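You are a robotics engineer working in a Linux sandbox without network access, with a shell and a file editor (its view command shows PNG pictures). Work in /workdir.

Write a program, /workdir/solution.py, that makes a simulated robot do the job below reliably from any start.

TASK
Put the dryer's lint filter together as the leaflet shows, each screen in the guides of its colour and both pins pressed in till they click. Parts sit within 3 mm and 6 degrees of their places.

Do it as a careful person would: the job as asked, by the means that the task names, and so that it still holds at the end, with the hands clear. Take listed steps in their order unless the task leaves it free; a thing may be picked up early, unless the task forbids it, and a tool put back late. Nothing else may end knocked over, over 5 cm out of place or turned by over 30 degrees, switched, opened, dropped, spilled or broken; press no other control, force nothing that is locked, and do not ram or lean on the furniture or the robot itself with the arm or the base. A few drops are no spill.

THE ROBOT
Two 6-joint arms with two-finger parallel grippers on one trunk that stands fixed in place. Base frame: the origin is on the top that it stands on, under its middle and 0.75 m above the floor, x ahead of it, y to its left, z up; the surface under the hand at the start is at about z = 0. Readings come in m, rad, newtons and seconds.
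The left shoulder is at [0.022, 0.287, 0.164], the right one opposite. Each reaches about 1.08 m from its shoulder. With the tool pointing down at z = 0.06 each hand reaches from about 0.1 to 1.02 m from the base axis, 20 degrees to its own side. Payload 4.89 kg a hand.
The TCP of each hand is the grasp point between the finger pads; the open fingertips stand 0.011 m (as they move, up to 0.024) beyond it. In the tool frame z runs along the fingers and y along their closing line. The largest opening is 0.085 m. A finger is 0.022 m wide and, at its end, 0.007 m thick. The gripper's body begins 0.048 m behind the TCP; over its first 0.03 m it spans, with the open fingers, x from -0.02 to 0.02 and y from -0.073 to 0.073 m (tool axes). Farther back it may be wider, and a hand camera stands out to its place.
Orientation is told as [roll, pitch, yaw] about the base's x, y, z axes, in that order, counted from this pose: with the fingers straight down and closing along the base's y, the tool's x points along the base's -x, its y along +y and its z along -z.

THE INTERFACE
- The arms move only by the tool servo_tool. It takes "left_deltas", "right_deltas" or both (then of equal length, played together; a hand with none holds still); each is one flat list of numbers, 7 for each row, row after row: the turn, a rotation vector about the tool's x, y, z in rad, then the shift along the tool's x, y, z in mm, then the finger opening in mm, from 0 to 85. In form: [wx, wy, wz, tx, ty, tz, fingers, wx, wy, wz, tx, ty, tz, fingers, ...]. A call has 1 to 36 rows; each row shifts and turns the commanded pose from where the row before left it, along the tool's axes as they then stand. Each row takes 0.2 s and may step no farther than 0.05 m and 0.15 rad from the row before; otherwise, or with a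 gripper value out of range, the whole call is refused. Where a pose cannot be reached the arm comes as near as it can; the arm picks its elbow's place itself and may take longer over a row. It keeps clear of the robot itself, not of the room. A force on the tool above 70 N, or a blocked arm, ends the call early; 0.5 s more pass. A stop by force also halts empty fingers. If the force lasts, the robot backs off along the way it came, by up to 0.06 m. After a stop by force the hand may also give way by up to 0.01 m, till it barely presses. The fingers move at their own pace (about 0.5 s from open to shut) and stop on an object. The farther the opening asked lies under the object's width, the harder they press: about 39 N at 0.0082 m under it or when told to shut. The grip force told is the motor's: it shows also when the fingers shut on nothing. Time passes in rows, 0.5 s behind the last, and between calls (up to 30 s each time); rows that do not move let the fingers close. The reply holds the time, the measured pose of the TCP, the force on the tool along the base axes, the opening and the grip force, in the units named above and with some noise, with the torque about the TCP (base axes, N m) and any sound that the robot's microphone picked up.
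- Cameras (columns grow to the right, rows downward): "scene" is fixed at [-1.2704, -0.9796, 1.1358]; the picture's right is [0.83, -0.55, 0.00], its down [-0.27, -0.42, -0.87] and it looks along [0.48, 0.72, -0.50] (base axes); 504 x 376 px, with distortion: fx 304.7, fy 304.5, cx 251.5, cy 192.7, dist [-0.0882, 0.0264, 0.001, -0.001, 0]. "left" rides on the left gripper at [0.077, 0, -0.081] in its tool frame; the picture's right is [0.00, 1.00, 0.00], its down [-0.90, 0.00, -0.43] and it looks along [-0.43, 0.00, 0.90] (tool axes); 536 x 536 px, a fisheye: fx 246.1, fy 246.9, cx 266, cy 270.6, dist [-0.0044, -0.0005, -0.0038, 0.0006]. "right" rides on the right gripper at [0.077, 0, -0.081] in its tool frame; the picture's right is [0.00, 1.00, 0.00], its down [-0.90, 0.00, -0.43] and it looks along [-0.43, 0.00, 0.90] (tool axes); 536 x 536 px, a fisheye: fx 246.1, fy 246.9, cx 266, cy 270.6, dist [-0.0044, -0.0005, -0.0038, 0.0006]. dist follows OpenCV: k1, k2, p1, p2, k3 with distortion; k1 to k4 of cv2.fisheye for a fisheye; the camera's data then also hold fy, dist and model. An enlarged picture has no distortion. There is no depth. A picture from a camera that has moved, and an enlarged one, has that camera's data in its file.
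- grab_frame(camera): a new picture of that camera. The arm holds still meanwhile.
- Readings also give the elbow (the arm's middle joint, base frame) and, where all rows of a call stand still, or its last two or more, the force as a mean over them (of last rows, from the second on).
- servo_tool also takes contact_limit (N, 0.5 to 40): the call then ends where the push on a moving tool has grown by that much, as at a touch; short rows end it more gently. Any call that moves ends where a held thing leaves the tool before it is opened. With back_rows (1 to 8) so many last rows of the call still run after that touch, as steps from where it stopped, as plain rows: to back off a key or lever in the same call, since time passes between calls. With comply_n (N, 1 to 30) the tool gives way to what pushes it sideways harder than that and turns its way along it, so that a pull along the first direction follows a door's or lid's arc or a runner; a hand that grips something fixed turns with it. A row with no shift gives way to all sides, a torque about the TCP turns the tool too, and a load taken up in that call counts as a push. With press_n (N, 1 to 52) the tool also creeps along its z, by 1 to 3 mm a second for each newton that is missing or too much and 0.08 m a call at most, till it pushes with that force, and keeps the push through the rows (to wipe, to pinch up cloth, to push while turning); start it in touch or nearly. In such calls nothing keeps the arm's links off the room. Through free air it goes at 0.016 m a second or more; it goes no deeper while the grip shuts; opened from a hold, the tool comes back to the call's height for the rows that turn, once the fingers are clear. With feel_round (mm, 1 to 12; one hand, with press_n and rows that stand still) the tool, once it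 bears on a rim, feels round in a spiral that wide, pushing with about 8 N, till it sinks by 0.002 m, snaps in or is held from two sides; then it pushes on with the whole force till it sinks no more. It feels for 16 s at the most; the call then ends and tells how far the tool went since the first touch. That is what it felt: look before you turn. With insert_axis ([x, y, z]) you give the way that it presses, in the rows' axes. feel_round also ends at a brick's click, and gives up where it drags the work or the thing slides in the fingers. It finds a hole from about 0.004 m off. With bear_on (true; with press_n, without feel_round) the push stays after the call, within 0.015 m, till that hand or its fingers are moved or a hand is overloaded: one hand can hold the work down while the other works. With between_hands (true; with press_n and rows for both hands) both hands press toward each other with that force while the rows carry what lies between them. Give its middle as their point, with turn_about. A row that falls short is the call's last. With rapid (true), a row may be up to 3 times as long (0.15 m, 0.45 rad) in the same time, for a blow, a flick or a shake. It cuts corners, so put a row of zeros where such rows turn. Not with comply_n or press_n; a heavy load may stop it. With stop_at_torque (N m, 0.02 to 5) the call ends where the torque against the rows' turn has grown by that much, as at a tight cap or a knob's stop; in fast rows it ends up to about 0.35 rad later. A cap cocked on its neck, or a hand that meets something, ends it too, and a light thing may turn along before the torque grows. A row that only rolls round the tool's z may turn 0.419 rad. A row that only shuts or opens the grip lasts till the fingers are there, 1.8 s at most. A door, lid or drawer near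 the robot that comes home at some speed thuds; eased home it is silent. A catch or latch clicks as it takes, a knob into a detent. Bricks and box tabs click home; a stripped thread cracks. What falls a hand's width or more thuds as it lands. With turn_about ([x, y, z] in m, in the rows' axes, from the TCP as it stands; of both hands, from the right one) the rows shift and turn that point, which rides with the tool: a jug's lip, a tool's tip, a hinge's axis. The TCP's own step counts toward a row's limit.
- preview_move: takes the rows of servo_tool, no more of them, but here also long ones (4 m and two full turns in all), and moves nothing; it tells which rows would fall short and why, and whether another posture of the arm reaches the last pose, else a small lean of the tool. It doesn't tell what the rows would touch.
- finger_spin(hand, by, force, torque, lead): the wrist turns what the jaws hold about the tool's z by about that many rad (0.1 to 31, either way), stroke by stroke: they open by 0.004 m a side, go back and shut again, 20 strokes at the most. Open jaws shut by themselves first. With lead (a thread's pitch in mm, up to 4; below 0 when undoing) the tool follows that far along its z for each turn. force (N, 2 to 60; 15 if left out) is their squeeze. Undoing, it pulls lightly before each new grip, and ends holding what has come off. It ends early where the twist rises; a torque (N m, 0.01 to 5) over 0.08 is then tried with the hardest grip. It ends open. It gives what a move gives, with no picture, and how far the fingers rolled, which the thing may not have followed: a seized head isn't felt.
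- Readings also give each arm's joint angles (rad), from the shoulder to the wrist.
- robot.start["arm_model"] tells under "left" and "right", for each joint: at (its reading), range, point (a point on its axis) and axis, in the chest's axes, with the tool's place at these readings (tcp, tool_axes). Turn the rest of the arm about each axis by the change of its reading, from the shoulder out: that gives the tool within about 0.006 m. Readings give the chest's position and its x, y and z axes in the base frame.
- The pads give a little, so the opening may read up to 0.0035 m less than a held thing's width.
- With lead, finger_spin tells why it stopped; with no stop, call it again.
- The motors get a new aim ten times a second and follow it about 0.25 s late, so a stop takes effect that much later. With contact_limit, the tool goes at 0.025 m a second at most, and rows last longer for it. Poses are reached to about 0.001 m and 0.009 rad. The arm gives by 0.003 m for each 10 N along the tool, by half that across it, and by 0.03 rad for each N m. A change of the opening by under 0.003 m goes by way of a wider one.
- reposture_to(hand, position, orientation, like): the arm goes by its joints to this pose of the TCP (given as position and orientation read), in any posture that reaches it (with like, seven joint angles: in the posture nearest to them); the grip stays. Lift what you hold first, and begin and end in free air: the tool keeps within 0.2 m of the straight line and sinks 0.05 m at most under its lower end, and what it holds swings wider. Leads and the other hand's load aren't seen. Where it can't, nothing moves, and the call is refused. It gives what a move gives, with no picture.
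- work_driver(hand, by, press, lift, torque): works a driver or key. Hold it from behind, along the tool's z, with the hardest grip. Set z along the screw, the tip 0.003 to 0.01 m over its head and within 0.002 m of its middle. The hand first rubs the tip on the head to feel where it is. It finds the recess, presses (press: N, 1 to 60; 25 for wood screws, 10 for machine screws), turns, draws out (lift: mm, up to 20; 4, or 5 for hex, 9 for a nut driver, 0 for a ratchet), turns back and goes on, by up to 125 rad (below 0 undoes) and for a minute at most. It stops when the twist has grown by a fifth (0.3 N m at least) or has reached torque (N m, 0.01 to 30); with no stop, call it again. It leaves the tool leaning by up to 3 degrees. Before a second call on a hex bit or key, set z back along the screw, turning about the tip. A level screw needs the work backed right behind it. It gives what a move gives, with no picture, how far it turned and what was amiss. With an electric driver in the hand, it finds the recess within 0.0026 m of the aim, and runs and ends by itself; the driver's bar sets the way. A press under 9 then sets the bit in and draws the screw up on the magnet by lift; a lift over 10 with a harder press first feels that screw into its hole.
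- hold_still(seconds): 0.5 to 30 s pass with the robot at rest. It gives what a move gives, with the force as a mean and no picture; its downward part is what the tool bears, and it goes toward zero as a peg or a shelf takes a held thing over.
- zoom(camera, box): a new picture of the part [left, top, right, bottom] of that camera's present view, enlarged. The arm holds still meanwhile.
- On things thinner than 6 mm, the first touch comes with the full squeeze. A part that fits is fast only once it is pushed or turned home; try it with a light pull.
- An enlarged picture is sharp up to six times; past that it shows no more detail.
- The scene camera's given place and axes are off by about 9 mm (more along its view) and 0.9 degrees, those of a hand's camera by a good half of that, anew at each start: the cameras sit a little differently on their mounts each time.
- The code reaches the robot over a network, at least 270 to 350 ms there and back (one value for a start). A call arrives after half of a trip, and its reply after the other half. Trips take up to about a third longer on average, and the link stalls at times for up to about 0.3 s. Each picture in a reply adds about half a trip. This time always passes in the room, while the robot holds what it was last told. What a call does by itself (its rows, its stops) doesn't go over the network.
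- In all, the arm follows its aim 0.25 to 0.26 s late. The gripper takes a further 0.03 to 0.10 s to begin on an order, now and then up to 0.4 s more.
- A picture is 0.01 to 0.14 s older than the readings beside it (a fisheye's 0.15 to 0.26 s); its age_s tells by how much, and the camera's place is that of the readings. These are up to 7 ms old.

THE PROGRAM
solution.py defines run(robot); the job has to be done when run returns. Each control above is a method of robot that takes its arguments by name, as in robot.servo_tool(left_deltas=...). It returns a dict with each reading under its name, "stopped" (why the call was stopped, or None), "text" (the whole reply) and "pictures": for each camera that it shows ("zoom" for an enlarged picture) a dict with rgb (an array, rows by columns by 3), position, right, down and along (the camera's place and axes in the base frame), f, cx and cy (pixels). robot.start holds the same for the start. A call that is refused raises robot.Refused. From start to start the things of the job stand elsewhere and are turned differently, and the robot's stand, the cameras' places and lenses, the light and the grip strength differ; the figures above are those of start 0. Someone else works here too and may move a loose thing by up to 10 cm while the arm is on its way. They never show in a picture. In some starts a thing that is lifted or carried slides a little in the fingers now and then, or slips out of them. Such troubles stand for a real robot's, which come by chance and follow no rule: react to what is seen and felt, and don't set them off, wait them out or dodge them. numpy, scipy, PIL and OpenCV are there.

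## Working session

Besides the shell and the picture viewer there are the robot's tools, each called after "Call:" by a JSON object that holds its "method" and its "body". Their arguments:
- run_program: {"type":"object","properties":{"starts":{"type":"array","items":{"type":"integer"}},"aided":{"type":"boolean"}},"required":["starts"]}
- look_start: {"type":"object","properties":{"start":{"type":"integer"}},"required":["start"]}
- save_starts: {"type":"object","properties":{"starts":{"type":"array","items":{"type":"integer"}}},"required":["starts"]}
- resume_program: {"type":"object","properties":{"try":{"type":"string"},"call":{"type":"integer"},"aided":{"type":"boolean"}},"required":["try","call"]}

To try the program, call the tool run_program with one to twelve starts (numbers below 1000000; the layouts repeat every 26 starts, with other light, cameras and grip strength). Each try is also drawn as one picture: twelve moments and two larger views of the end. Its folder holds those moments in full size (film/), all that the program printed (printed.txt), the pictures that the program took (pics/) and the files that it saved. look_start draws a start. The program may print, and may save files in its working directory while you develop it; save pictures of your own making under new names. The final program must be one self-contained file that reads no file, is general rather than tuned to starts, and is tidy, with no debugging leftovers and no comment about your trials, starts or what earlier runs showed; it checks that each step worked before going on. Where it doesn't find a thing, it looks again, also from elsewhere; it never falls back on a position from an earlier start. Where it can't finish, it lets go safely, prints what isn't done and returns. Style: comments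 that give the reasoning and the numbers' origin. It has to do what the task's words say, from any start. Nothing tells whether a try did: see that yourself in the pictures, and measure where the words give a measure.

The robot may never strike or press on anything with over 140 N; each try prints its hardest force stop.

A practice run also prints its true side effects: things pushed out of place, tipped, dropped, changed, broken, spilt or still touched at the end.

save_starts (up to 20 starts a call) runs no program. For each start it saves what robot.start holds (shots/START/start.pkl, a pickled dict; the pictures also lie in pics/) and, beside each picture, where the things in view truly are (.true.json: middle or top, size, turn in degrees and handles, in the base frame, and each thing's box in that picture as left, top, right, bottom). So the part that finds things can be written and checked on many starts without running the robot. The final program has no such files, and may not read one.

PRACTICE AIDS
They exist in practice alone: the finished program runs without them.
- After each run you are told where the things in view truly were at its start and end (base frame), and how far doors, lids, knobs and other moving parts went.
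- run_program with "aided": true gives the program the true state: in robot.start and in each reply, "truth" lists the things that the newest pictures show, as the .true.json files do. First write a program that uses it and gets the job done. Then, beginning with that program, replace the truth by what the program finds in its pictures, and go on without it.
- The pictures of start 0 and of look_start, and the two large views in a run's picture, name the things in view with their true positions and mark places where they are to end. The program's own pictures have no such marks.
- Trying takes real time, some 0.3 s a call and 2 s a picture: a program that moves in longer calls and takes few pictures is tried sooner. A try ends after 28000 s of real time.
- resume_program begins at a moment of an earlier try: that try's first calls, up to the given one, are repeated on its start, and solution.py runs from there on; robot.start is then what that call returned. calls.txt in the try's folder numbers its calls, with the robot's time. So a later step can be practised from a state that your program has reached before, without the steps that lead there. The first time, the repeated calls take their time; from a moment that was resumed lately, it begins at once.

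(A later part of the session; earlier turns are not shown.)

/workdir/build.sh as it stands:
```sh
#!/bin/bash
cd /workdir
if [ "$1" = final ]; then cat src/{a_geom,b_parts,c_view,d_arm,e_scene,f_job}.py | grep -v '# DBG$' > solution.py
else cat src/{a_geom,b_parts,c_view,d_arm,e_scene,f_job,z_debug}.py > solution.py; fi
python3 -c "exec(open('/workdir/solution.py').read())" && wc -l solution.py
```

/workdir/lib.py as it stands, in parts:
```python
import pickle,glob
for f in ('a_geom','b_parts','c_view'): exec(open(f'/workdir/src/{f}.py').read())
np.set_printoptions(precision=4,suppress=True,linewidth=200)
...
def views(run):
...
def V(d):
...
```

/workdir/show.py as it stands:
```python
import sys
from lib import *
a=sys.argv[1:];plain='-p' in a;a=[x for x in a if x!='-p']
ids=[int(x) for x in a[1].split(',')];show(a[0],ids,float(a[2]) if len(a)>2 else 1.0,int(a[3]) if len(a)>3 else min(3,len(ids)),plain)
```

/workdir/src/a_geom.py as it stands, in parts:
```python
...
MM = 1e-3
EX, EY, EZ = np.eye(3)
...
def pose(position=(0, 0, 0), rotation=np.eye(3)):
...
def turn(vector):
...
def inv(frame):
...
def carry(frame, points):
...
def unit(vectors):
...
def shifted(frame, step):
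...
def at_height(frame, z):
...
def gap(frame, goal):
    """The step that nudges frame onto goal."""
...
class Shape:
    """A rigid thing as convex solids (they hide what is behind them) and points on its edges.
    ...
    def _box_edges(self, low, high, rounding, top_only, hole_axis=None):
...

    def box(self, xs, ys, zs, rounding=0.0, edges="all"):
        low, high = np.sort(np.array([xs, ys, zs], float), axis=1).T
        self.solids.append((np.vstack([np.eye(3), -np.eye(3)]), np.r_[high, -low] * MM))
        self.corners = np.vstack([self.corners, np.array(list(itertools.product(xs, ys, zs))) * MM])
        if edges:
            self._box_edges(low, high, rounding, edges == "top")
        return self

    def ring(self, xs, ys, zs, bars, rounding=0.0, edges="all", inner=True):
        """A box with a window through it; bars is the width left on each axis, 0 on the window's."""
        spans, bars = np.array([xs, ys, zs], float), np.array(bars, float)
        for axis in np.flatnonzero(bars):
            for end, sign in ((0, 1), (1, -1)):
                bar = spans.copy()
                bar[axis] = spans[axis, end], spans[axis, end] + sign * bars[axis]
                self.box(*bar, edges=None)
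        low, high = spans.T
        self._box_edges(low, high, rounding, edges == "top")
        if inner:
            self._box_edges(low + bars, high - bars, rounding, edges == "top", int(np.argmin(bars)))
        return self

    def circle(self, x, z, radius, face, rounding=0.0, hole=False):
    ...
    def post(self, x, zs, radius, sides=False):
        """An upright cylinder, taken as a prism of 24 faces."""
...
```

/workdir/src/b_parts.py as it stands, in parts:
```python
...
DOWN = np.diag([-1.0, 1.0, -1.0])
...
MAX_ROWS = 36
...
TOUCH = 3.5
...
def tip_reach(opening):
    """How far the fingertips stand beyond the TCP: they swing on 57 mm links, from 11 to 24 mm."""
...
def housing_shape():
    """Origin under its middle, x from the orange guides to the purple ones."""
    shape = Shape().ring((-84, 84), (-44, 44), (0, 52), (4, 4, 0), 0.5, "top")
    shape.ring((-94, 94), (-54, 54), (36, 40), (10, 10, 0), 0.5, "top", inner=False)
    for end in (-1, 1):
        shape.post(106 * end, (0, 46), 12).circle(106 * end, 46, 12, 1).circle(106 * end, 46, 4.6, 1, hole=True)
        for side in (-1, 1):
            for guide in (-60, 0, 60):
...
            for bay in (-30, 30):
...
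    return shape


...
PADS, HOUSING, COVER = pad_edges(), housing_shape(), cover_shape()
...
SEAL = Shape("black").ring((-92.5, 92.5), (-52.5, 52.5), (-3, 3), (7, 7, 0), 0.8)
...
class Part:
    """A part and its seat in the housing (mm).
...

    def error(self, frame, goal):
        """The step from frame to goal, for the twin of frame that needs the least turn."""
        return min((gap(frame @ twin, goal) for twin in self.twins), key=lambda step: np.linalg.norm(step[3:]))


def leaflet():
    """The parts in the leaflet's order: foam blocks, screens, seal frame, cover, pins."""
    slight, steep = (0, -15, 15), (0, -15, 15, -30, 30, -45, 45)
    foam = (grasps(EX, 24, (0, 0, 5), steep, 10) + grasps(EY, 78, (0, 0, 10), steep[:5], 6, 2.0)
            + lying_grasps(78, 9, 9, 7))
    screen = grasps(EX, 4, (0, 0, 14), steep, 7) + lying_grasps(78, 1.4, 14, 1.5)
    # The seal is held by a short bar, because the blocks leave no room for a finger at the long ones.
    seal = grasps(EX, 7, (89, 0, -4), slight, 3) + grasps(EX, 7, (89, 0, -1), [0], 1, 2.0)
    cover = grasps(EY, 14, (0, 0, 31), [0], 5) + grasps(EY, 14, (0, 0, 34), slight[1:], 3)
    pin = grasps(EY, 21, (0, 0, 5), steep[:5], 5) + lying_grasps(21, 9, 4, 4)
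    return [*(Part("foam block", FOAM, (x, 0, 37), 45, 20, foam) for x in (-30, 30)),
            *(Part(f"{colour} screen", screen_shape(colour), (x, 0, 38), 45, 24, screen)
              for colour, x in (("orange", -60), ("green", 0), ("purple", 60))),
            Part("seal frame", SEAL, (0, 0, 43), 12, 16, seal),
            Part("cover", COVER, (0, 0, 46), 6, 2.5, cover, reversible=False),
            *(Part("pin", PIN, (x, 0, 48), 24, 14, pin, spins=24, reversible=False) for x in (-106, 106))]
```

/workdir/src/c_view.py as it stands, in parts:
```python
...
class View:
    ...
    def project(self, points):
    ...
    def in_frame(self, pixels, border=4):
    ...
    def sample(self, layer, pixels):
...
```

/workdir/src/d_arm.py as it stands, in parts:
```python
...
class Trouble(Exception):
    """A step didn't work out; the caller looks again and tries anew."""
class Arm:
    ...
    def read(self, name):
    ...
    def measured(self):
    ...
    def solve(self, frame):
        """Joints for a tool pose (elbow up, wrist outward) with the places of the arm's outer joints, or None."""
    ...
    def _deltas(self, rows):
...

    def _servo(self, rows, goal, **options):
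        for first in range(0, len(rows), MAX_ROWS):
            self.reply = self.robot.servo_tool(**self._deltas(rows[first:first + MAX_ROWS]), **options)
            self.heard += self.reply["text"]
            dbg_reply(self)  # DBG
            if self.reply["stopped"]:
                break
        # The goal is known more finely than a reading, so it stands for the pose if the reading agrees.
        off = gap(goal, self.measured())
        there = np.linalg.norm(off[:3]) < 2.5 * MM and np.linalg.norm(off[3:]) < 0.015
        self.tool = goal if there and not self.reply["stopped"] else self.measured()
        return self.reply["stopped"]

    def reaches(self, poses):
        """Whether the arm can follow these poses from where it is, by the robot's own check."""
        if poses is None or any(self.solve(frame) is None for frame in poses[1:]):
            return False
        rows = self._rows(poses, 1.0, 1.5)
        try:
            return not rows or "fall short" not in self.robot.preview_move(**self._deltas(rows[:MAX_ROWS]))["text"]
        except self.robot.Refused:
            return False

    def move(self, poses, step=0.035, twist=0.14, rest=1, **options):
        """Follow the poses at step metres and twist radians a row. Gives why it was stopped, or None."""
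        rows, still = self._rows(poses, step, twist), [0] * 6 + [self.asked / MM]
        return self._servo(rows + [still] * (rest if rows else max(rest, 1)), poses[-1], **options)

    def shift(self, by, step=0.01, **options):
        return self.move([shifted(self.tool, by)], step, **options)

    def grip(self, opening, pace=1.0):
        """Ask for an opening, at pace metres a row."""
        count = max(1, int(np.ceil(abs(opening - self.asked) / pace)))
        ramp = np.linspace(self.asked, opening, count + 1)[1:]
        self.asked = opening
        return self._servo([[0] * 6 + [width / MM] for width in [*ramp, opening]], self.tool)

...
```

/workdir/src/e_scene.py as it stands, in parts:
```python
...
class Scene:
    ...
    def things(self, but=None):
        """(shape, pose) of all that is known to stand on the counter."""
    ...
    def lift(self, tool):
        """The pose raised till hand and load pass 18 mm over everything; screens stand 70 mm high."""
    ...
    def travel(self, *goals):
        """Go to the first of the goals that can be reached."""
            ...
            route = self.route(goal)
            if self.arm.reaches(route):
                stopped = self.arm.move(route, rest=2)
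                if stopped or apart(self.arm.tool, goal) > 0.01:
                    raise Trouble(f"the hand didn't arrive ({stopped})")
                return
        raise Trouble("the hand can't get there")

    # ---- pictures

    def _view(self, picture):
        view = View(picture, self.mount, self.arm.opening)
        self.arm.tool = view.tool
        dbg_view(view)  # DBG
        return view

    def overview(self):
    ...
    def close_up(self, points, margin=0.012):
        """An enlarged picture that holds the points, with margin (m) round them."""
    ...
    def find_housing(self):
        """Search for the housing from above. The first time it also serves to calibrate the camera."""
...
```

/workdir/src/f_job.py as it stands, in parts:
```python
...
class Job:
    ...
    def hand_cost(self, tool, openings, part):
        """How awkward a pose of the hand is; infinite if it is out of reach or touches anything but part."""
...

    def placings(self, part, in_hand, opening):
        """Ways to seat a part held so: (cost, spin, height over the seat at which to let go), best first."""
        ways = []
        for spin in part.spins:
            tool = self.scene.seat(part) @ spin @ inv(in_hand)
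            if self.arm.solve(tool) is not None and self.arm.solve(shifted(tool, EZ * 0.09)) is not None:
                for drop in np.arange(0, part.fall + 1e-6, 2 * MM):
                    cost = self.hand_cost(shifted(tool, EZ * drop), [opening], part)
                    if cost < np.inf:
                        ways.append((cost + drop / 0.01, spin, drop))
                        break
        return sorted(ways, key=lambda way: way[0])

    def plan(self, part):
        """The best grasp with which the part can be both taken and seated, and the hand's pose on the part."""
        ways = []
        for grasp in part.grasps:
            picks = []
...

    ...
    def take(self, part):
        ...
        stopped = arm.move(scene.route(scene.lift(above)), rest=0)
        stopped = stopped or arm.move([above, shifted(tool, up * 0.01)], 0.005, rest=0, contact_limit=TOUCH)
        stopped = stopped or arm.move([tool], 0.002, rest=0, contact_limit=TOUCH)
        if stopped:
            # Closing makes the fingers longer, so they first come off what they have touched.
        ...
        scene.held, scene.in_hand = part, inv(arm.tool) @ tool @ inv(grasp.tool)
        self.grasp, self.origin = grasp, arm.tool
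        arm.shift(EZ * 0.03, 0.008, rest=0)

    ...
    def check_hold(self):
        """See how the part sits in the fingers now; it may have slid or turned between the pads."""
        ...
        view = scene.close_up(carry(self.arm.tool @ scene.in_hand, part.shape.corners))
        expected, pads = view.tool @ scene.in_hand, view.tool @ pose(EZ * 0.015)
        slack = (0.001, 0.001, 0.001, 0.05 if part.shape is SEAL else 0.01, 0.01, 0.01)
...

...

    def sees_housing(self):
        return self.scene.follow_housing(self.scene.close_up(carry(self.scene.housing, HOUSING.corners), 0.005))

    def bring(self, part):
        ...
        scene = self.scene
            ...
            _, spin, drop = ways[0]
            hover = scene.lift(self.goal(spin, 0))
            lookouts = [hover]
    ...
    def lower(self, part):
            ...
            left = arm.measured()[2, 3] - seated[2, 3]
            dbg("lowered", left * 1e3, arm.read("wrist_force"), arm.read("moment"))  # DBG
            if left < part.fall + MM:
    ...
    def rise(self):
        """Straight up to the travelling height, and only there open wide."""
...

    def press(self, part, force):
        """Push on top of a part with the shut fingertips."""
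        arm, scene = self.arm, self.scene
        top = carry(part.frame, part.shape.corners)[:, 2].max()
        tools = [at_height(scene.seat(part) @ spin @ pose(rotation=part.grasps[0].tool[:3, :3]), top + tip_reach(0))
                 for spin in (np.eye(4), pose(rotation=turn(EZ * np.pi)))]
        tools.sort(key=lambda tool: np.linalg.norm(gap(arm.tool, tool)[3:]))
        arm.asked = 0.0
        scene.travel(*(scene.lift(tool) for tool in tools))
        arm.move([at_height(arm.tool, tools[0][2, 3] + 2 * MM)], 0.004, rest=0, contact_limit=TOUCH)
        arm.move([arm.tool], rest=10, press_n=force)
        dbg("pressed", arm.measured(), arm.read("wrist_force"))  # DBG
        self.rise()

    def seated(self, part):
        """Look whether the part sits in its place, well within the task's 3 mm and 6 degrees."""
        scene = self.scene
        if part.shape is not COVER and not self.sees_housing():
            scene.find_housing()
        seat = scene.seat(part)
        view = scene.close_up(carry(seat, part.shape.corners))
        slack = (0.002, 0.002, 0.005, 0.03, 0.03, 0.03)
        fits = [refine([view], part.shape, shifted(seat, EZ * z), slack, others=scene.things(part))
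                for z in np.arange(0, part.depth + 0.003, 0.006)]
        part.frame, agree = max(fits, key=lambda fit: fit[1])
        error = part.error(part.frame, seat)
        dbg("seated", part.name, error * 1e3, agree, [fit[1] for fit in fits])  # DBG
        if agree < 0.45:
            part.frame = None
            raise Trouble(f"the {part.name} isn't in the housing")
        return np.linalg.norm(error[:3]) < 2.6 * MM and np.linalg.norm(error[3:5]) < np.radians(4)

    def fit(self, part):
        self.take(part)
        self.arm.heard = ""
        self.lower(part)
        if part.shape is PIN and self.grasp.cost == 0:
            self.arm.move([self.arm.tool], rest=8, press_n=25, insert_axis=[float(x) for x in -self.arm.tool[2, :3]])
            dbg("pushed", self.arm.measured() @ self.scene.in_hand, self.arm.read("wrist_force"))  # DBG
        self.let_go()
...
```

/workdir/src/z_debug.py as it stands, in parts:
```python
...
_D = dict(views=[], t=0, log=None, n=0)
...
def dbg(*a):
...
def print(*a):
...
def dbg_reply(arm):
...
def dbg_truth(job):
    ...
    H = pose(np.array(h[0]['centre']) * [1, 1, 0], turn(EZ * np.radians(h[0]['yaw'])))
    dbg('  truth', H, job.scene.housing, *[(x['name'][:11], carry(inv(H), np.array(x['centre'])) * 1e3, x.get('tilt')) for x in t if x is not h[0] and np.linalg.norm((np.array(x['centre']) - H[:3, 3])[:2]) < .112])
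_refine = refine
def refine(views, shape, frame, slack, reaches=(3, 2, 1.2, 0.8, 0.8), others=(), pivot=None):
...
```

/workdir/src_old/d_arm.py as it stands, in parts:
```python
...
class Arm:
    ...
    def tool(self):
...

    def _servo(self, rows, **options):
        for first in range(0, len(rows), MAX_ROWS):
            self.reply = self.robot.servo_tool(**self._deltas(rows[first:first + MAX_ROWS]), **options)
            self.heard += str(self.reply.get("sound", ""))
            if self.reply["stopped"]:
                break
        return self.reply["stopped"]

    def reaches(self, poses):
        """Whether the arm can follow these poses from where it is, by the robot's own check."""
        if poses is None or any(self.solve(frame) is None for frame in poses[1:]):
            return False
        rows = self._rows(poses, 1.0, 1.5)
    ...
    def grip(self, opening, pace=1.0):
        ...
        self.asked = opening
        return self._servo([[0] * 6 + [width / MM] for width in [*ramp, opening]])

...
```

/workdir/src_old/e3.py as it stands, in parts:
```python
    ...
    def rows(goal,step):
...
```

View /workdir/v/a.png

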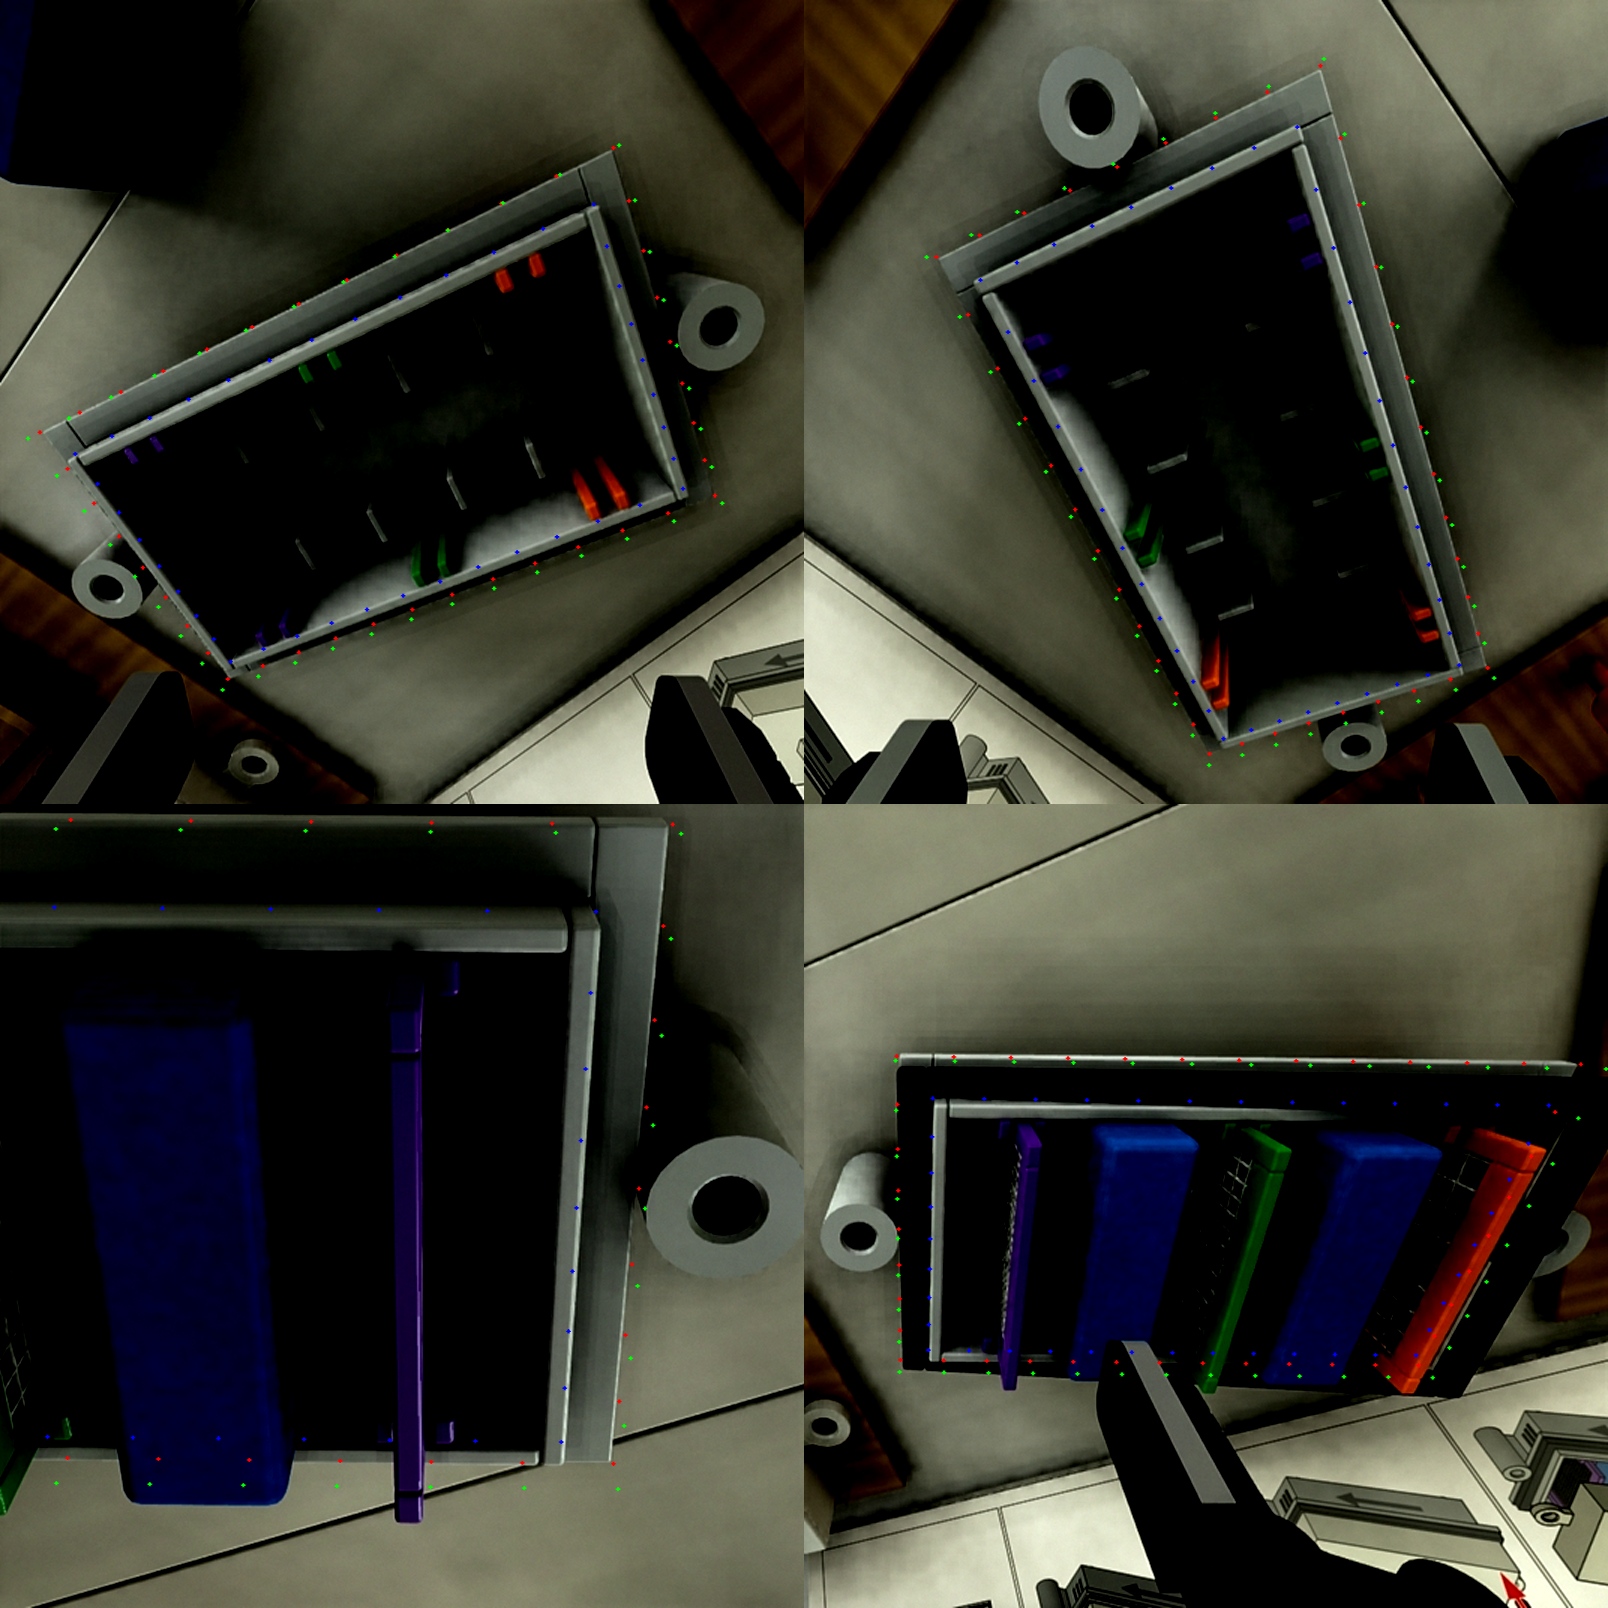

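```bash
cd /workdir && grep truth runs/010_start1/log.txt | tail -1 | cut -c200-; cat > t17.py <<'E'
from lib import *
D=views('010_start1')
for i in range(54,62):
    v=V(D[i]); t=[x for x in D[i]['truth'] if x['name'].startswith('seal')]
    print(i, v.tool[:3,3]*1e3, np.degrees(np.arctan2(v.tool[1,1],v.tool[0,1])), [{k:x[k] for k in x if k not in('name','box','boxes')} for x in t])
    for n,(T,q,_,_) in D[i]['fits'].items(): print('    ',n,T[:3,3]*1e3,Rotation.from_matrix(T[:3,:3]).as_euler('xyz',True),q)
E
python3 t17.py; python3 show.py 010_start1 56,58,59,61 1.45 2
```

```text
0.29 37] 0) (filter foam [30 -0.64 37] 0) (seal frame [1.30 -0.55 49] 4)
54 [ 249.8762 -236.1691  132.2162] -90.81706246233917 [{'centre': [0.25, -0.245, 0.023], 'size': [0.185, 0.105, 0.006], 'yaw': -91.0, 'tilt': 0, 'foot_top_z': [0.02, 0.026]}]
     black [ 249.4228 -245.0998   22.5969] [-0.3949 -0.0293 89.5163] 0.9520295202952029
55 [ 251.4835 -155.7174  111.2512] -90.8609557366432 [{'centre': [0.25, -0.245, 0.023], 'size': [0.185, 0.105, 0.006], 'yaw': -91.0, 'tilt': 0, 'foot_top_z': [0.02, 0.026]}]
     black [ 249.4228 -245.0998   22.5969] [-0.3949 -0.0293 89.5163] 0.9520295202952029
56 [284.1612 -59.0021 114.5984] 68.7365633230953 [{'centre': [0.314, 0.024, 0.093], 'size': [0.185, 0.105, 0.006], 'yaw': 69.0, 'tilt': 0, 'foot_top_z': [0.09, 0.097]}]
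     black [314.9609  24.3739  92.9825] [  -0.6646   -0.1679 -111.231 ] 0.9502487562189055
57 [284.1711 -58.9938 114.6042] 68.74569446252747 [{'centre': [0.314, 0.024, 0.093], 'size': [0.185, 0.105, 0.006], 'yaw': 69.0, 'tilt': 0, 'foot_top_z': [0.09, 0.097]}]
     housing [318.1288  25.091    0.    ] [  -0.       -0.     -111.5527] 0.9230769230769231
58 [288.3146 -57.4622  82.5985] 68.25293733370223 [{'centre': [0.32, 0.026, 0.061], 'size': [0.185, 0.105, 0.006], 'yaw': 68.0, 'tilt': 0, 'foot_top_z': [0.058, 0.065]}]
     black [320.0582  25.6108  61.2406] [   0.2705   -0.0106 -111.7824] 0.8109452736318408
59 [288.3159 -57.4662  82.7011] 68.24835345712818 [{'centre': [0.32, 0.026, 0.061], 'size': [0.185, 0.105, 0.006], 'yaw': 68.0, 'tilt': 0, 'foot_top_z': [0.058, 0.065]}]
     housing [317.8128  25.1425   0.    ] [  -0.       -0.     -111.4441] 0.8837209302325582
60 [286.5938 -59.3504 112.1579] 68.79386668365197 [{'centre': [0.318, 0.024, 0.049], 'size': [0.185, 0.105, 0.006], 'yaw': 69.0, 'tilt': 4, 'foot_top_z': [0.04, 0.059]}]
     housing [318.8259  25.0464   0.    ] [  -0.       -0.     -111.5906] 0.9791666666666666
61 [286.4938 -59.3504 112.1579] 68.79386668365197 [{'centre': [0.318, 0.024, 0.049], 'size': [0.185, 0.105, 0.006], 'yaw': 69.0, 'tilt': 4, 'foot_top_z': [0.04, 0.059]}]
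     black [319.0153  24.5935  49.1113] [   0.5948   -0.4461 -111.8686] 0.6906077348066298
```

View /workdir/v/a.png

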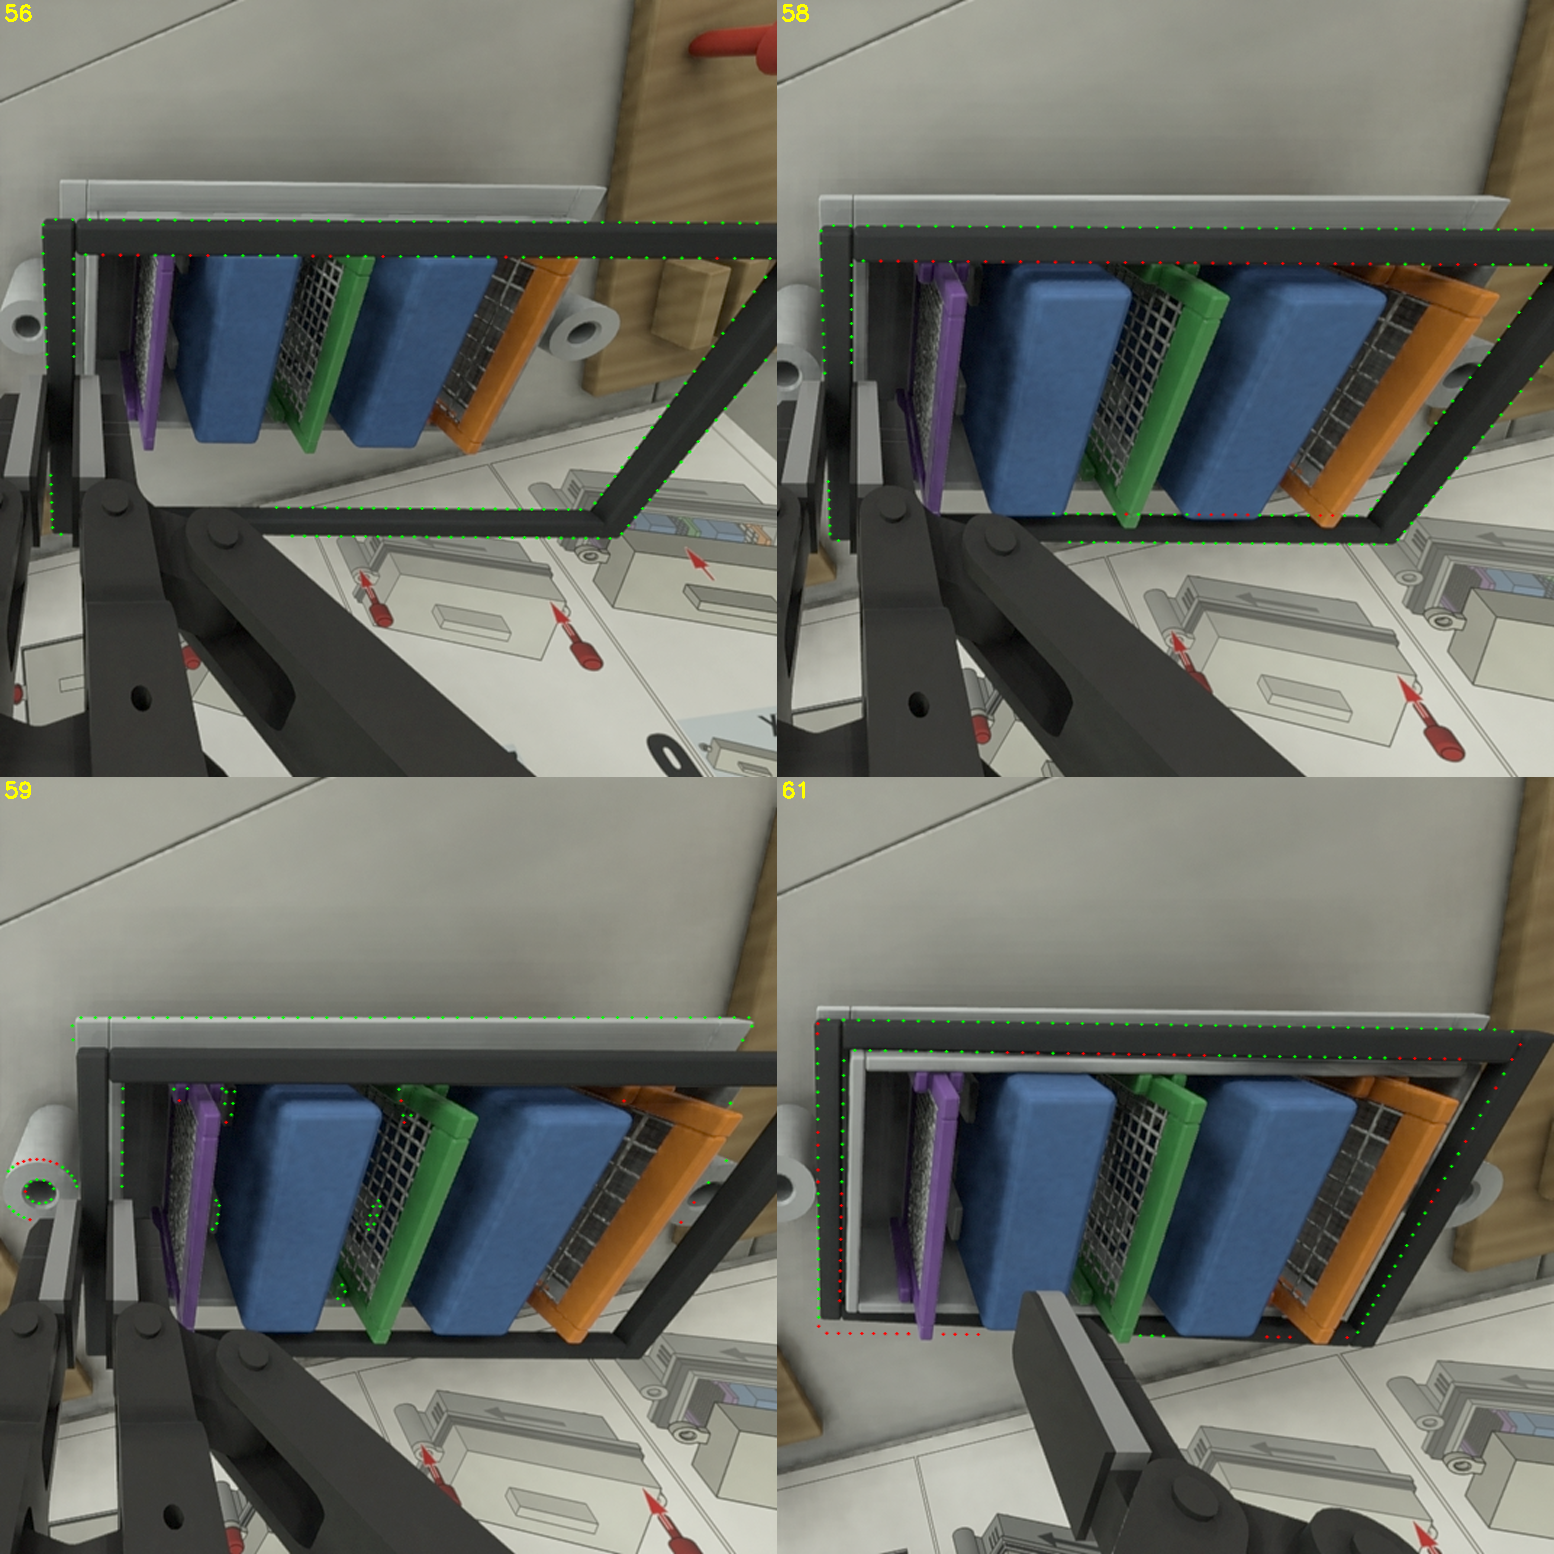

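```bash
cd /workdir && cat > t17.py <<'E'
from lib import *
def hs(lx=94,ly=54,lz=40,lb=36,rx=84,ry=44,wall=4,bz=46,br=12,hr=4.6,bx=106):
    shape = Shape().ring((-rx, rx), (-ry, ry), (0, 52), (wall, wall, 0), 0.5, "top")
    shape.ring((-lx, lx), (-ly, ly), (lb, lz), (10, 10, 0), 0.5, inner=False)
    for end in (-1, 1):
        shape.post(bx * end, (0, bz), br).circle(bx * end, bz, br, 1).circle(bx * end, bz, hr, 1, hole=True)
        for side in (-1, 1):
            for guide in (-60, 0, 60):
                shape.box((guide + 2.7 * side, guide + 6.6 * side), (34 * end, 41 * end), (7, 52), 0.7, "top")
            for bay in (-30, 30):
                shape.box((bay + 13 * side, bay + 16 * side), (16 * end, 30 * end), (7, 29), 0.7, "top")
    return shape
# mean profile across the near long ledge edge, as function of z on the plane y=54
import matplotlib; 
for run in ('010_start1','010_start0','009_start1'):
    D=views(run)
    for i,d in enumerate(D):
        if 'housing' not in d['fits'] or i<7: continue
        v=V(d);T=d['fits']['housing'][0];e=carry(inv(T),v.eye)*1e3
        if abs(e[1])<70 or e[2]>200: continue
        s=np.sign(e[1]); ys=np.arange(38,58,.1)
        P=np.stack(np.broadcast_arrays(np.linspace(-50,50,60)[:,None]+np.clip(e[0],-25,25),s*ys[None],40.),-1)*MM
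        px=v.project(carry(T,P)); ok=v.in_frame(px).all(1)
        pr=np.log(v.sample(v.rgb,px)[ok].mean((0,2))); g=np.gradient(ndimage.gaussian_filter1d(pr,1.5))*10
        pk=[k for k in range(1,len(g)-1) if abs(g[k])>max(abs(g[k-1]),abs(g[k+1]),.02)]
        f=lambda y,z:abs(e[1])+(y-abs(e[1]))*(e[2]-40)/(e[2]-z)
        print(run,i,e.round(),'exp rim %.1f ledgebot %.1f'%(f(44,52),f(54,36)),[(round(ys[k],1),round(float(g[k]),2)) for k in pk if ys[k]>40])
E
sed -i 's/^import matplotlib; $//' t17.py; python3 t17.py | sed 's/np.float64//g' | head -30
```

```text
010_start1 15 [-37. -84. 194.] exp rim 40.6 ledgebot 54.8 [((40.9), -0.13), ((42.9), -0.14), ((44.1), -0.77), ((44.9), 0.23), ((48.1), 0.1), ((49.8), 0.05), ((52.5), 0.04), ((53.6), 0.37), ((55.0), -1.1), ((56.1), 0.05), ((56.6), 0.05)]
010_start1 16 [-33. -82. 189.] exp rim 40.6 ledgebot 54.7 [((41.1), -0.13), ((42.7), -0.2), ((44.1), -0.77), ((44.8), 0.25), ((46.3), 0.08), ((47.9), 0.12), ((49.8), 0.04), ((51.1), 0.03), ((52.4), 0.05), ((53.6), 0.33), ((54.9), -1.12), ((55.7), 0.09)]
010_start1 23 [ 25. -82. 194.] exp rim 40.8 ledgebot 54.7 [((40.0), 0.36), ((41.5), -0.11), ((42.9), -0.17), ((44.2), -0.77), ((44.9), 0.24), ((48.2), 0.11), ((50.2), 0.04), ((51.4), 0.02), ((52.6), 0.04), ((53.7), 0.38), ((55.0), -1.0), ((55.9), 0.09)]
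010_start1 24 [ 25. -83. 190.] exp rim 40.6 ledgebot 54.8 [((40.9), -0.12), ((41.9), -0.07), ((44.2), -0.77), ((44.9), 0.23), ((47.9), 0.1), ((49.8), 0.05), ((52.6), 0.04), ((53.7), 0.39), ((55.0), -1.0), ((56.0), 0.06)]
010_start1 32 [-65. -84. 189.] exp rim 40.5 ledgebot 54.8 [((41.1), -0.12), ((42.7), -0.19), ((44.1), -0.74), ((44.9), 0.25), ((46.3), 0.08), ((47.8), 0.11), ((49.8), 0.04), ((51.1), 0.03), ((52.5), 0.04), ((53.7), 0.36), ((55.0), -1.04), ((55.8), 0.09), ((57.6), 0.02)]
010_start1 39 [  -4. -106.  179.] exp rim 38.2 ledgebot 55.4 [((40.0), -0.05), ((41.7), -0.07), ((44.3), -0.58), ((45.0), 0.22), ((45.7), 0.09), ((47.8), 0.09), ((49.3), 0.04), ((49.8), 0.04), ((51.7), 0.03), ((52.6), 0.04), ((53.7), 0.39), ((54.6), -0.04), ((55.8), -0.41), ((56.9), -0.73), ((57.7), 0.05)]
010_start1 43 [  -5. -106.  180.] exp rim 38.2 ledgebot 55.5 [((40.2), -0.05), ((42.0), -0.1), ((43.3), -0.14), ((44.3), -0.57), ((45.1), 0.21), ((46.9), 0.09), ((48.0), 0.1), ((49.6), 0.04), ((52.8), 0.04), ((53.8), 0.43), ((54.6), -0.06), ((56.0), -0.34), ((57.0), -0.75), ((57.8), 0.04)]
010_start1 44 [  -3. -107.  167.] exp rim 37.5 ledgebot 55.6 [((41.9), -0.08), ((44.3), -0.55), ((45.1), 0.19), ((47.4), 0.09), ((48.0), 0.09), ((49.6), 0.04), ((52.5), 0.03), ((53.8), 0.44), ((54.7), -0.05), ((56.1), -0.41), ((56.8), 0.05), ((57.7), -0.21)]
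010_start1 52 [ 66.  82. 188.] exp rim 40.7 ledgebot 54.7 [((40.4), 0.12), ((41.4), -0.14), ((42.9), -0.4), ((45.6), 0.12), ((48.0), 0.24), ((50.2), 0.09), ((51.7), 0.02), ((52.6), 0.07), ((54.0), 0.41), ((55.0), -1.02), ((55.9), 0.04), ((56.7), 0.05), ((57.7), 0.03)]
010_start1 57 [ 86. -83. 191.] exp rim 40.6 ledgebot 54.7 [((40.6), 1.66), ((41.8), -0.21), ((43.2), -0.54), ((44.0), 0.18), ((44.9), -0.04), ((45.6), 0.05), ((47.3), 0.1), ((49.1), 0.05), ((50.2), 0.02), ((51.6), 0.02), ((52.8), 0.46), ((54.2), -1.04), ((55.8), 0.05)]
010_start1 59 [ 82. -81. 158.] exp rim 39.9 ledgebot 54.9 [((42.2), 0.22), ((45.1), 0.94), ((46.1), -0.04), ((46.6), 0.06), ((47.4), -0.04), ((48.3), 0.04), ((50.2), 0.08), ((51.4), 0.08), ((52.6), 0.65), ((54.0), -0.95), ((55.4), 0.07), ((57.0), 0.05)]
010_start1 60 [ 86. -82. 188.] exp rim 40.7 ledgebot 54.7 [((40.9), -0.83), ((42.1), -1.44), ((43.1), 0.45), ((44.3), 0.04), ((45.6), 0.03), ((48.8), 0.19), ((50.9), 0.93), ((52.3), 0.12), ((53.6), 0.83), ((54.9), -1.06), ((55.7), 0.04), ((56.8), 0.03), ((57.6), 0.02)]
009_start1 15 [-36. -84. 195.] exp rim 40.7 ledgebot 54.7 [((40.8), -0.13), ((42.8), -0.13), ((44.0), -0.8), ((44.8), 0.24), ((45.8), 0.07), ((47.8), 0.1), ((49.7), 0.05), ((52.4), 0.04), ((53.5), 0.36), ((54.9), -1.13), ((56.5), 0.05)]
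009_start1 16 [-34. -83. 190.] exp rim 40.6 ledgebot 54.8 [((41.1), -0.14), ((42.6), -0.18), ((44.2), -0.73), ((44.9), 0.19), ((45.8), 0.08), ((46.1), 0.08), ((47.6), 0.11), ((48.4), 0.11), ((49.7), 0.04), ((50.5), 0.04), ((52.4), 0.04), ((53.7), 0.36), ((55.1), -1.13), ((55.9), 0.04), ((57.1), 0.03)]
009_start1 23 [-36. -83. 192.] exp rim 40.7 ledgebot 54.7 [((41.0), -0.13), ((42.0), -0.08), ((43.1), -0.14), ((44.2), -0.78), ((44.9), 0.26), ((48.2), 0.1), ((49.8), 0.05), ((52.5), 0.04), ((53.6), 0.33), ((55.0), -1.07), ((56.1), 0.05)]
009_start1 24 [-36. -83. 189.] exp rim 40.6 ledgebot 54.8 [((41.1), -0.13), ((41.9), -0.11), ((43.0), -0.16), ((44.3), -0.77), ((45.0), 0.19), ((45.9), 0.07), ((47.9), 0.12), ((49.8), 0.05), ((52.5), 0.03), ((53.8), 0.35), ((55.1), -1.13), ((55.9), 0.05), ((57.2), 0.03)]
009_start1 31 [ 25. -82. 194.] exp rim 40.8 ledgebot 54.7 [((40.1), 0.36), ((41.2), -0.09), ((42.8), -0.13), ((44.2), -0.76), ((45.0), 0.24), ((48.2), 0.1), ((49.8), 0.05), ((52.6), 0.03), ((53.7), 0.41), ((55.0), -0.99), ((56.1), 0.07)]
009_start1 32 [ 26. -82. 190.] exp rim 40.7 ledgebot 54.7 [((40.0), 0.36), ((41.3), -0.11), ((42.9), -0.15), ((44.3), -0.75), ((45.0), 0.21), ((45.8), 0.08), ((48.2), 0.12), ((49.8), 0.04), ((51.2), 0.02), ((52.4), 0.03), ((53.7), 0.4), ((55.1), -0.96), ((55.9), 0.05)]
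009_start1 39 [ 35.  84. 194.] exp rim 40.7 ledgebot 54.7 [((40.5), 0.03), ((41.3), -0.14), ((43.0), -0.4), ((44.2), -0.31), ((45.5), 0.1), ((47.9), 0.25), ((50.2), 0.09), ((52.6), 0.08), ((54.1), 0.31), ((55.1), -0.93), ((55.9), 0.06), ((56.9), 0.02)]
009_start1 40 [ 35.  83. 189.] exp rim 40.6 ledgebot 54.8 [((40.3), 0.09), ((41.2), -0.16), ((43.1), -0.37), ((44.3), -0.38), ((45.5), 0.15), ((48.2), 0.26), ((50.3), 0.1), ((52.5), 0.07), ((54.0), 0.39), ((55.2), -1.0), ((56.0), 0.06)]
009_start1 47 [ 34.  83. 192.] exp rim 40.7 ledgebot 54.7 [((41.4), -0.14), ((43.0), -0.41), ((44.2), -0.36), ((45.6), 0.13), ((48.2), 0.28), ((50.2), 0.11), ((52.6), 0.06), ((53.9), 0.34), ((55.1), -0.94), ((56.0), 0.04), ((56.8), 0.02), ((57.7), 0.02)]
009_start1 48 [ 36.  84. 190.] exp rim 40.5 ledgebot 54.8 [((40.2), 0.07), ((41.1), -0.15), ((43.1), -0.4), ((44.2), -0.35), ((45.3), 0.13), ((46.3), 0.12), ((48.2), 0.28), ((50.3), 0.1), ((52.5), 0.06), ((53.9), 0.31), ((55.2), -0.95), ((56.3), 0.06)]
009_start1 56 [-66. -83. 190.] exp rim 40.6 ledgebot 54.8 [((40.9), -0.15), ((43.0), -0.12), ((44.1), -0.73), ((44.9), 0.26), ((46.4), 0.09), ((47.8), 0.11), ((49.9), 0.05), ((52.6), 0.05), ((53.6), 0.39), ((55.0), -1.05), ((56.3), 0.07)]
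009_start1 64 [ -6. -83. 191.] exp rim 40.6 ledgebot 54.7 [((41.3), -0.12), ((42.8), -0.2), ((44.2), -0.73), ((45.0), 0.24), ((46.0), 0.08), ((46.3), 0.08), ((48.1), 0.12), ((49.8), 0.04), ((51.2), 0.02), ((52.6), 0.04), ((53.8), 0.4), ((55.1), -1.09), ((55.9), 0.09), ((57.5), 0.02)]
```

```bash
cd /workdir && cat > ed.py <<'E'
def sub(path, old, new, count=1):
    p='/workdir/src/'+path+'.py'; s=open(p).read()
    assert s.count(old)>=1, ('missing', path, old[:70])
    assert count!=1 or s.count(old)==1, ('ambiguous', path, old[:70])
    open(p,'w').write(s.replace(old,new))
def between(path, start, end, new):
    p='/workdir/src/'+path+'.py'; s=open(p).read()
    assert s.count(start)==1, ('start', s.count(start), start)
    i=s.index(start); j=s.index(end,i+1) if end else len(s)
    open(p,'w').write(s[:i]+new+s[j:])
E
cat > lg.sh <<'E'
#!/bin/bash
sed 's/reply stopped in row/stop row/; s/(right hand): the force on the tool changed.*the tool got//' /workdir/runs/$1/log.txt | grep -Ev "${2:-zzzz}" | cut -c1-${3:-220}
E
chmod +x lg.sh; python3 - <<'E'
from ed import *
sub('a_geom','rounding=0.0, edges="all", inner=True):','rounding=0.0, edges="all"):')
sub('a_geom','''        if inner:
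            self._box_edges(low + bars''','''        self._box_edges(low + bars''')
sub('b_parts','(36, 40), (10, 10, 0), 0.5, "top", inner=False)','(34, 40), (10, 10, 0), 0.5)')
sub('b_parts','''    def error(self, frame, goal):''','''    def over(self, height):
        """Its pose on the way in, counted from the seat."""
        return pose(EZ * height)

    def error(self, frame, goal):''')
sub('b_parts','''def leaflet():''','''class Seal(Part):
    def over(self, height):
        """The far bar goes first, 4 degrees down, and is drawn against the rim as it sinks.

        So each short bar in turn has most of the 3 mm of play, where a level frame has half of it.
        """
        bar = pose(EX * 0.089)
        return pose([3 * MM - 0.18 * height, 0, height]) @ bar @ pose(rotation=turn(EY * -0.07)) @ inv(bar)


def leaflet():''')
sub('b_parts','Part("seal frame", SEAL, (0, 0, 43), 12, 16, seal)','Seal("seal frame", SEAL, (0, 0, 43), 25, 16, seal)')
between('d_arm','    def _servo(self','    def reaches','''    def _servo(self, rows, **options):
        for first in range(0, len(rows), MAX_ROWS):
            self.reply = self.robot.servo_tool(**self._deltas(rows[first:first + MAX_ROWS]), **options)
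            self.heard += self.reply["text"]
            dbg_reply(self)  # DBG
            if self.reply["stopped"]:
                break
        # Each move starts from the reading, and so makes up for what the last one was off.
        self.tool = self.measured()
        return self.reply["stopped"]

''')
sub('d_arm','max(rest, 1)), poses[-1], **options)','max(rest, 1)), **options)')
sub('d_arm','[*ramp, opening]], self.tool)','[*ramp, opening]])')
sub('d_arm','''    def shift(self''','''    def feel(self, poses, step, force=TOUCH):
        """Go from pose to pose, with a new reading at each, till something is touched. True if it is."""
        return any(self.move([goal], step, contact_limit=force) for goal in poses)

    def shift(self''')
sub('e_scene','''    # ---- pictures
''','''    def upright(self, x, y=0.0, z=0.0, across=True):
        """The two upright poses of the hand at a place of the housing, the one that is less of a turn first.

        The camera stands out across the housing, or else along it.
        """
        tools = [self.housing @ pose([x, y, z], turn(EZ * (yaw + across * np.pi / 2)) @ DOWN) for yaw in (0, np.pi)]
        return sorted(tools, key=lambda tool: np.linalg.norm(gap(self.arm.tool, tool)[3:]))

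    # ---- pictures
''')
between('f_job','    def placings','    def plan','''    def placings(self, part, in_hand, opening):
        """Ways to seat a part held so: (cost, spin, height over the seat at which to let go), best first."""
        ways = []
        for spin in part.spins:
            drops = np.arange(0, part.fall + 1e-6, 2 * MM)
            tools = [self.scene.seat(part) @ spin @ part.over(drop) @ inv(in_hand) for drop in drops]
            if self.arm.solve(tools[0]) is not None and self.arm.solve(shifted(tools[0], EZ * 0.09)) is not None:
                for drop, tool in zip(drops, tools):
                    cost = self.hand_cost(tool, [opening], part)
                    if cost < np.inf:
                        ways.append((cost + drop / 0.01, spin, drop))
                        break
        return sorted(ways, key=lambda way: way[0])

''')
sub('f_job','''        stopped = stopped or arm.move([above, shifted(tool, up * 0.01)], 0.005, rest=0, contact_limit=TOUCH)
        stopped = stopped or arm.move([tool], 0.002, rest=0, contact_limit=TOUCH)
        if stopped:''','''        if stopped or arm.feel([above, shifted(tool, up * 0.01)], 0.005) or arm.feel([tool], 0.002):''')
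sub('f_job','''        self.grasp, self.origin = grasp, arm.tool
''','''        self.grasp, self.origin, self.gripped = grasp, arm.tool, scene.in_hand
''')
between('f_job','        expected, pads = view.tool','    def sees_housing','''        expected, pads = view.tool @ self.gripped, view.tool @ pose(EZ * 0.015)
        slack = (0.001, 0.001, 0.001, 0.05 if part.shape is SEAL else 0.01, 0.01, 0.01)
        frame, agree = refine([view], part.shape, expected, slack, (3, 2, 1.2, 0.8, 0.6), scene.things(), pads)
        dbg("hold", gap(self.gripped, inv(view.tool) @ frame) * 1e3, agree, self.arm.opening, dbg_held(frame))  # DBG
        scene.in_hand = inv(view.tool) @ frame

    def goal(self, spin, height):
        """The hand's pose with the held part at height over its seat."""
        part = self.scene.held
        return self.scene.seat(part) @ spin @ part.over(height) @ inv(self.scene.in_hand)

''')
sub('f_job','scene.lift(self.goal(spin, 0))','scene.lift(self.goal(spin, part.depth))',0)
between('f_job','            if arm.move([scene.lift(self.goal(spin, part.depth)), self.goal','            dbg("lowered"','''            if arm.feel([self.goal(spin, part.depth + 9 * MM)], 0.005):
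                continue
            self.check_hold()
            if part.shape is not COVER and not self.sees_housing():
                continue
            across = unit(arm.tool[:3, 1] * [1, 1, 0])
            aside = beside[0] * np.cross(EZ, across) + beside[1] * across
            heights = [*(part.depth + np.array([6, 3.5, 1.5]) * MM), max(drop, part.depth - 4 * MM), drop]
            way = [shifted(self.goal(spin, height), aside) for height in heights]
            # A stop comes 0.25 s late, so the mouth is passed at 6 mm a second: 1.5 mm or 5 N too far.
            if not arm.feel(way[:3], 0.0012):
                dbg("correct", gap(arm.tool, way[2]) * 1e3, drop)  # DBG
                if not arm.feel(way[3:4], 0.0012, 1.5 * TOUCH):
                    arm.feel(way[4:], 0.0025, 1.5 * TOUCH)
            left = arm.tool[2, 3] - way[-1][2, 3] + drop
''')
between('f_job','    def press(self','    def fit(self','''    def press(self, part, force):
        """Push on top of a part with the shut fingertips."""
        arm, scene = self.arm, self.scene
        top = carry(part.frame, part.shape.corners)[:, 2].max() + tip_reach(0)
        arm.asked = 0.0
        scene.travel(*map(scene.lift, scene.upright(part.seat[0, 3])))
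        arm.feel([at_height(arm.tool, top + 2 * MM)], 0.004)
        arm.move([arm.tool], rest=10, press_n=force)
        dbg("pressed", arm.measured(), arm.read("wrist_force"))  # DBG
        self.rise()

    def seated(self, part):
        """Look whether the part sits in its place, well within the task's 3 mm and 6 degrees."""
        scene = self.scene
        along = part.seat[0, 3]
        # Seen from straight above, an upright plate would show nothing of its height.
        lookout = 0 if part.shape in (SEAL, COVER) else along - np.copysign(0.045, along)
        for _ in range(2):
            scene.travel(*scene.upright(lookout, z=0.15))
            if part.shape is COVER or self.sees_housing():
                break
            scene.find_housing()
        seat = scene.seat(part)
        view = scene.close_up(carry(seat, part.shape.corners))
        slack = (0.002, 0.002, 0.005, 0.03, 0.03, 0.03)
        guesses = [pose(EZ * z) for z in np.arange(0, part.depth + 0.003, 0.006)]
        if part.shape in (SEAL, COVER):
            high = 0.006 if part.shape is SEAL else 0.003
            guesses += [pose(EZ * high, turn(side * high * axis)) for side in (-1, 1) for axis in (EX / 0.049, EY / 0.089)]
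        fits = [refine([view], part.shape, seat @ guess, slack, others=scene.things(part)) for guess in guesses]
        part.frame, agree = max(fits, key=lambda fit: fit[1] + 0.02 * (fit is fits[0]))
        error = part.error(part.frame, seat)
        dbg("seated", part.name, error * 1e3, agree, [fit[1] for fit in fits])  # DBG
        if agree < 0.45:
            part.frame = None
            raise Trouble(f"the {part.name} isn't in the housing")
        return np.linalg.norm(error[:3]) < 2.6 * MM and np.linalg.norm(error[3:5]) < np.radians(4)

''')
sub('z_debug','_refine = refine','''def dbg_held(frame):
    t = _D.get('truth')
    if not t: return ''
    x = min(t, key=lambda x: np.linalg.norm(np.array(x['centre']) - frame[:3, 3]))
    return 'T', (np.array(x['centre']) - frame[:3, 3]) * 1e3, x.get('tilt')
_refine = refine''')
sub('z_debug',"(x['name'][:11], carry","(x['name'].replace('filter ', '')[:5], carry")
E
./build.sh
```

```text
1471 solution.py
```

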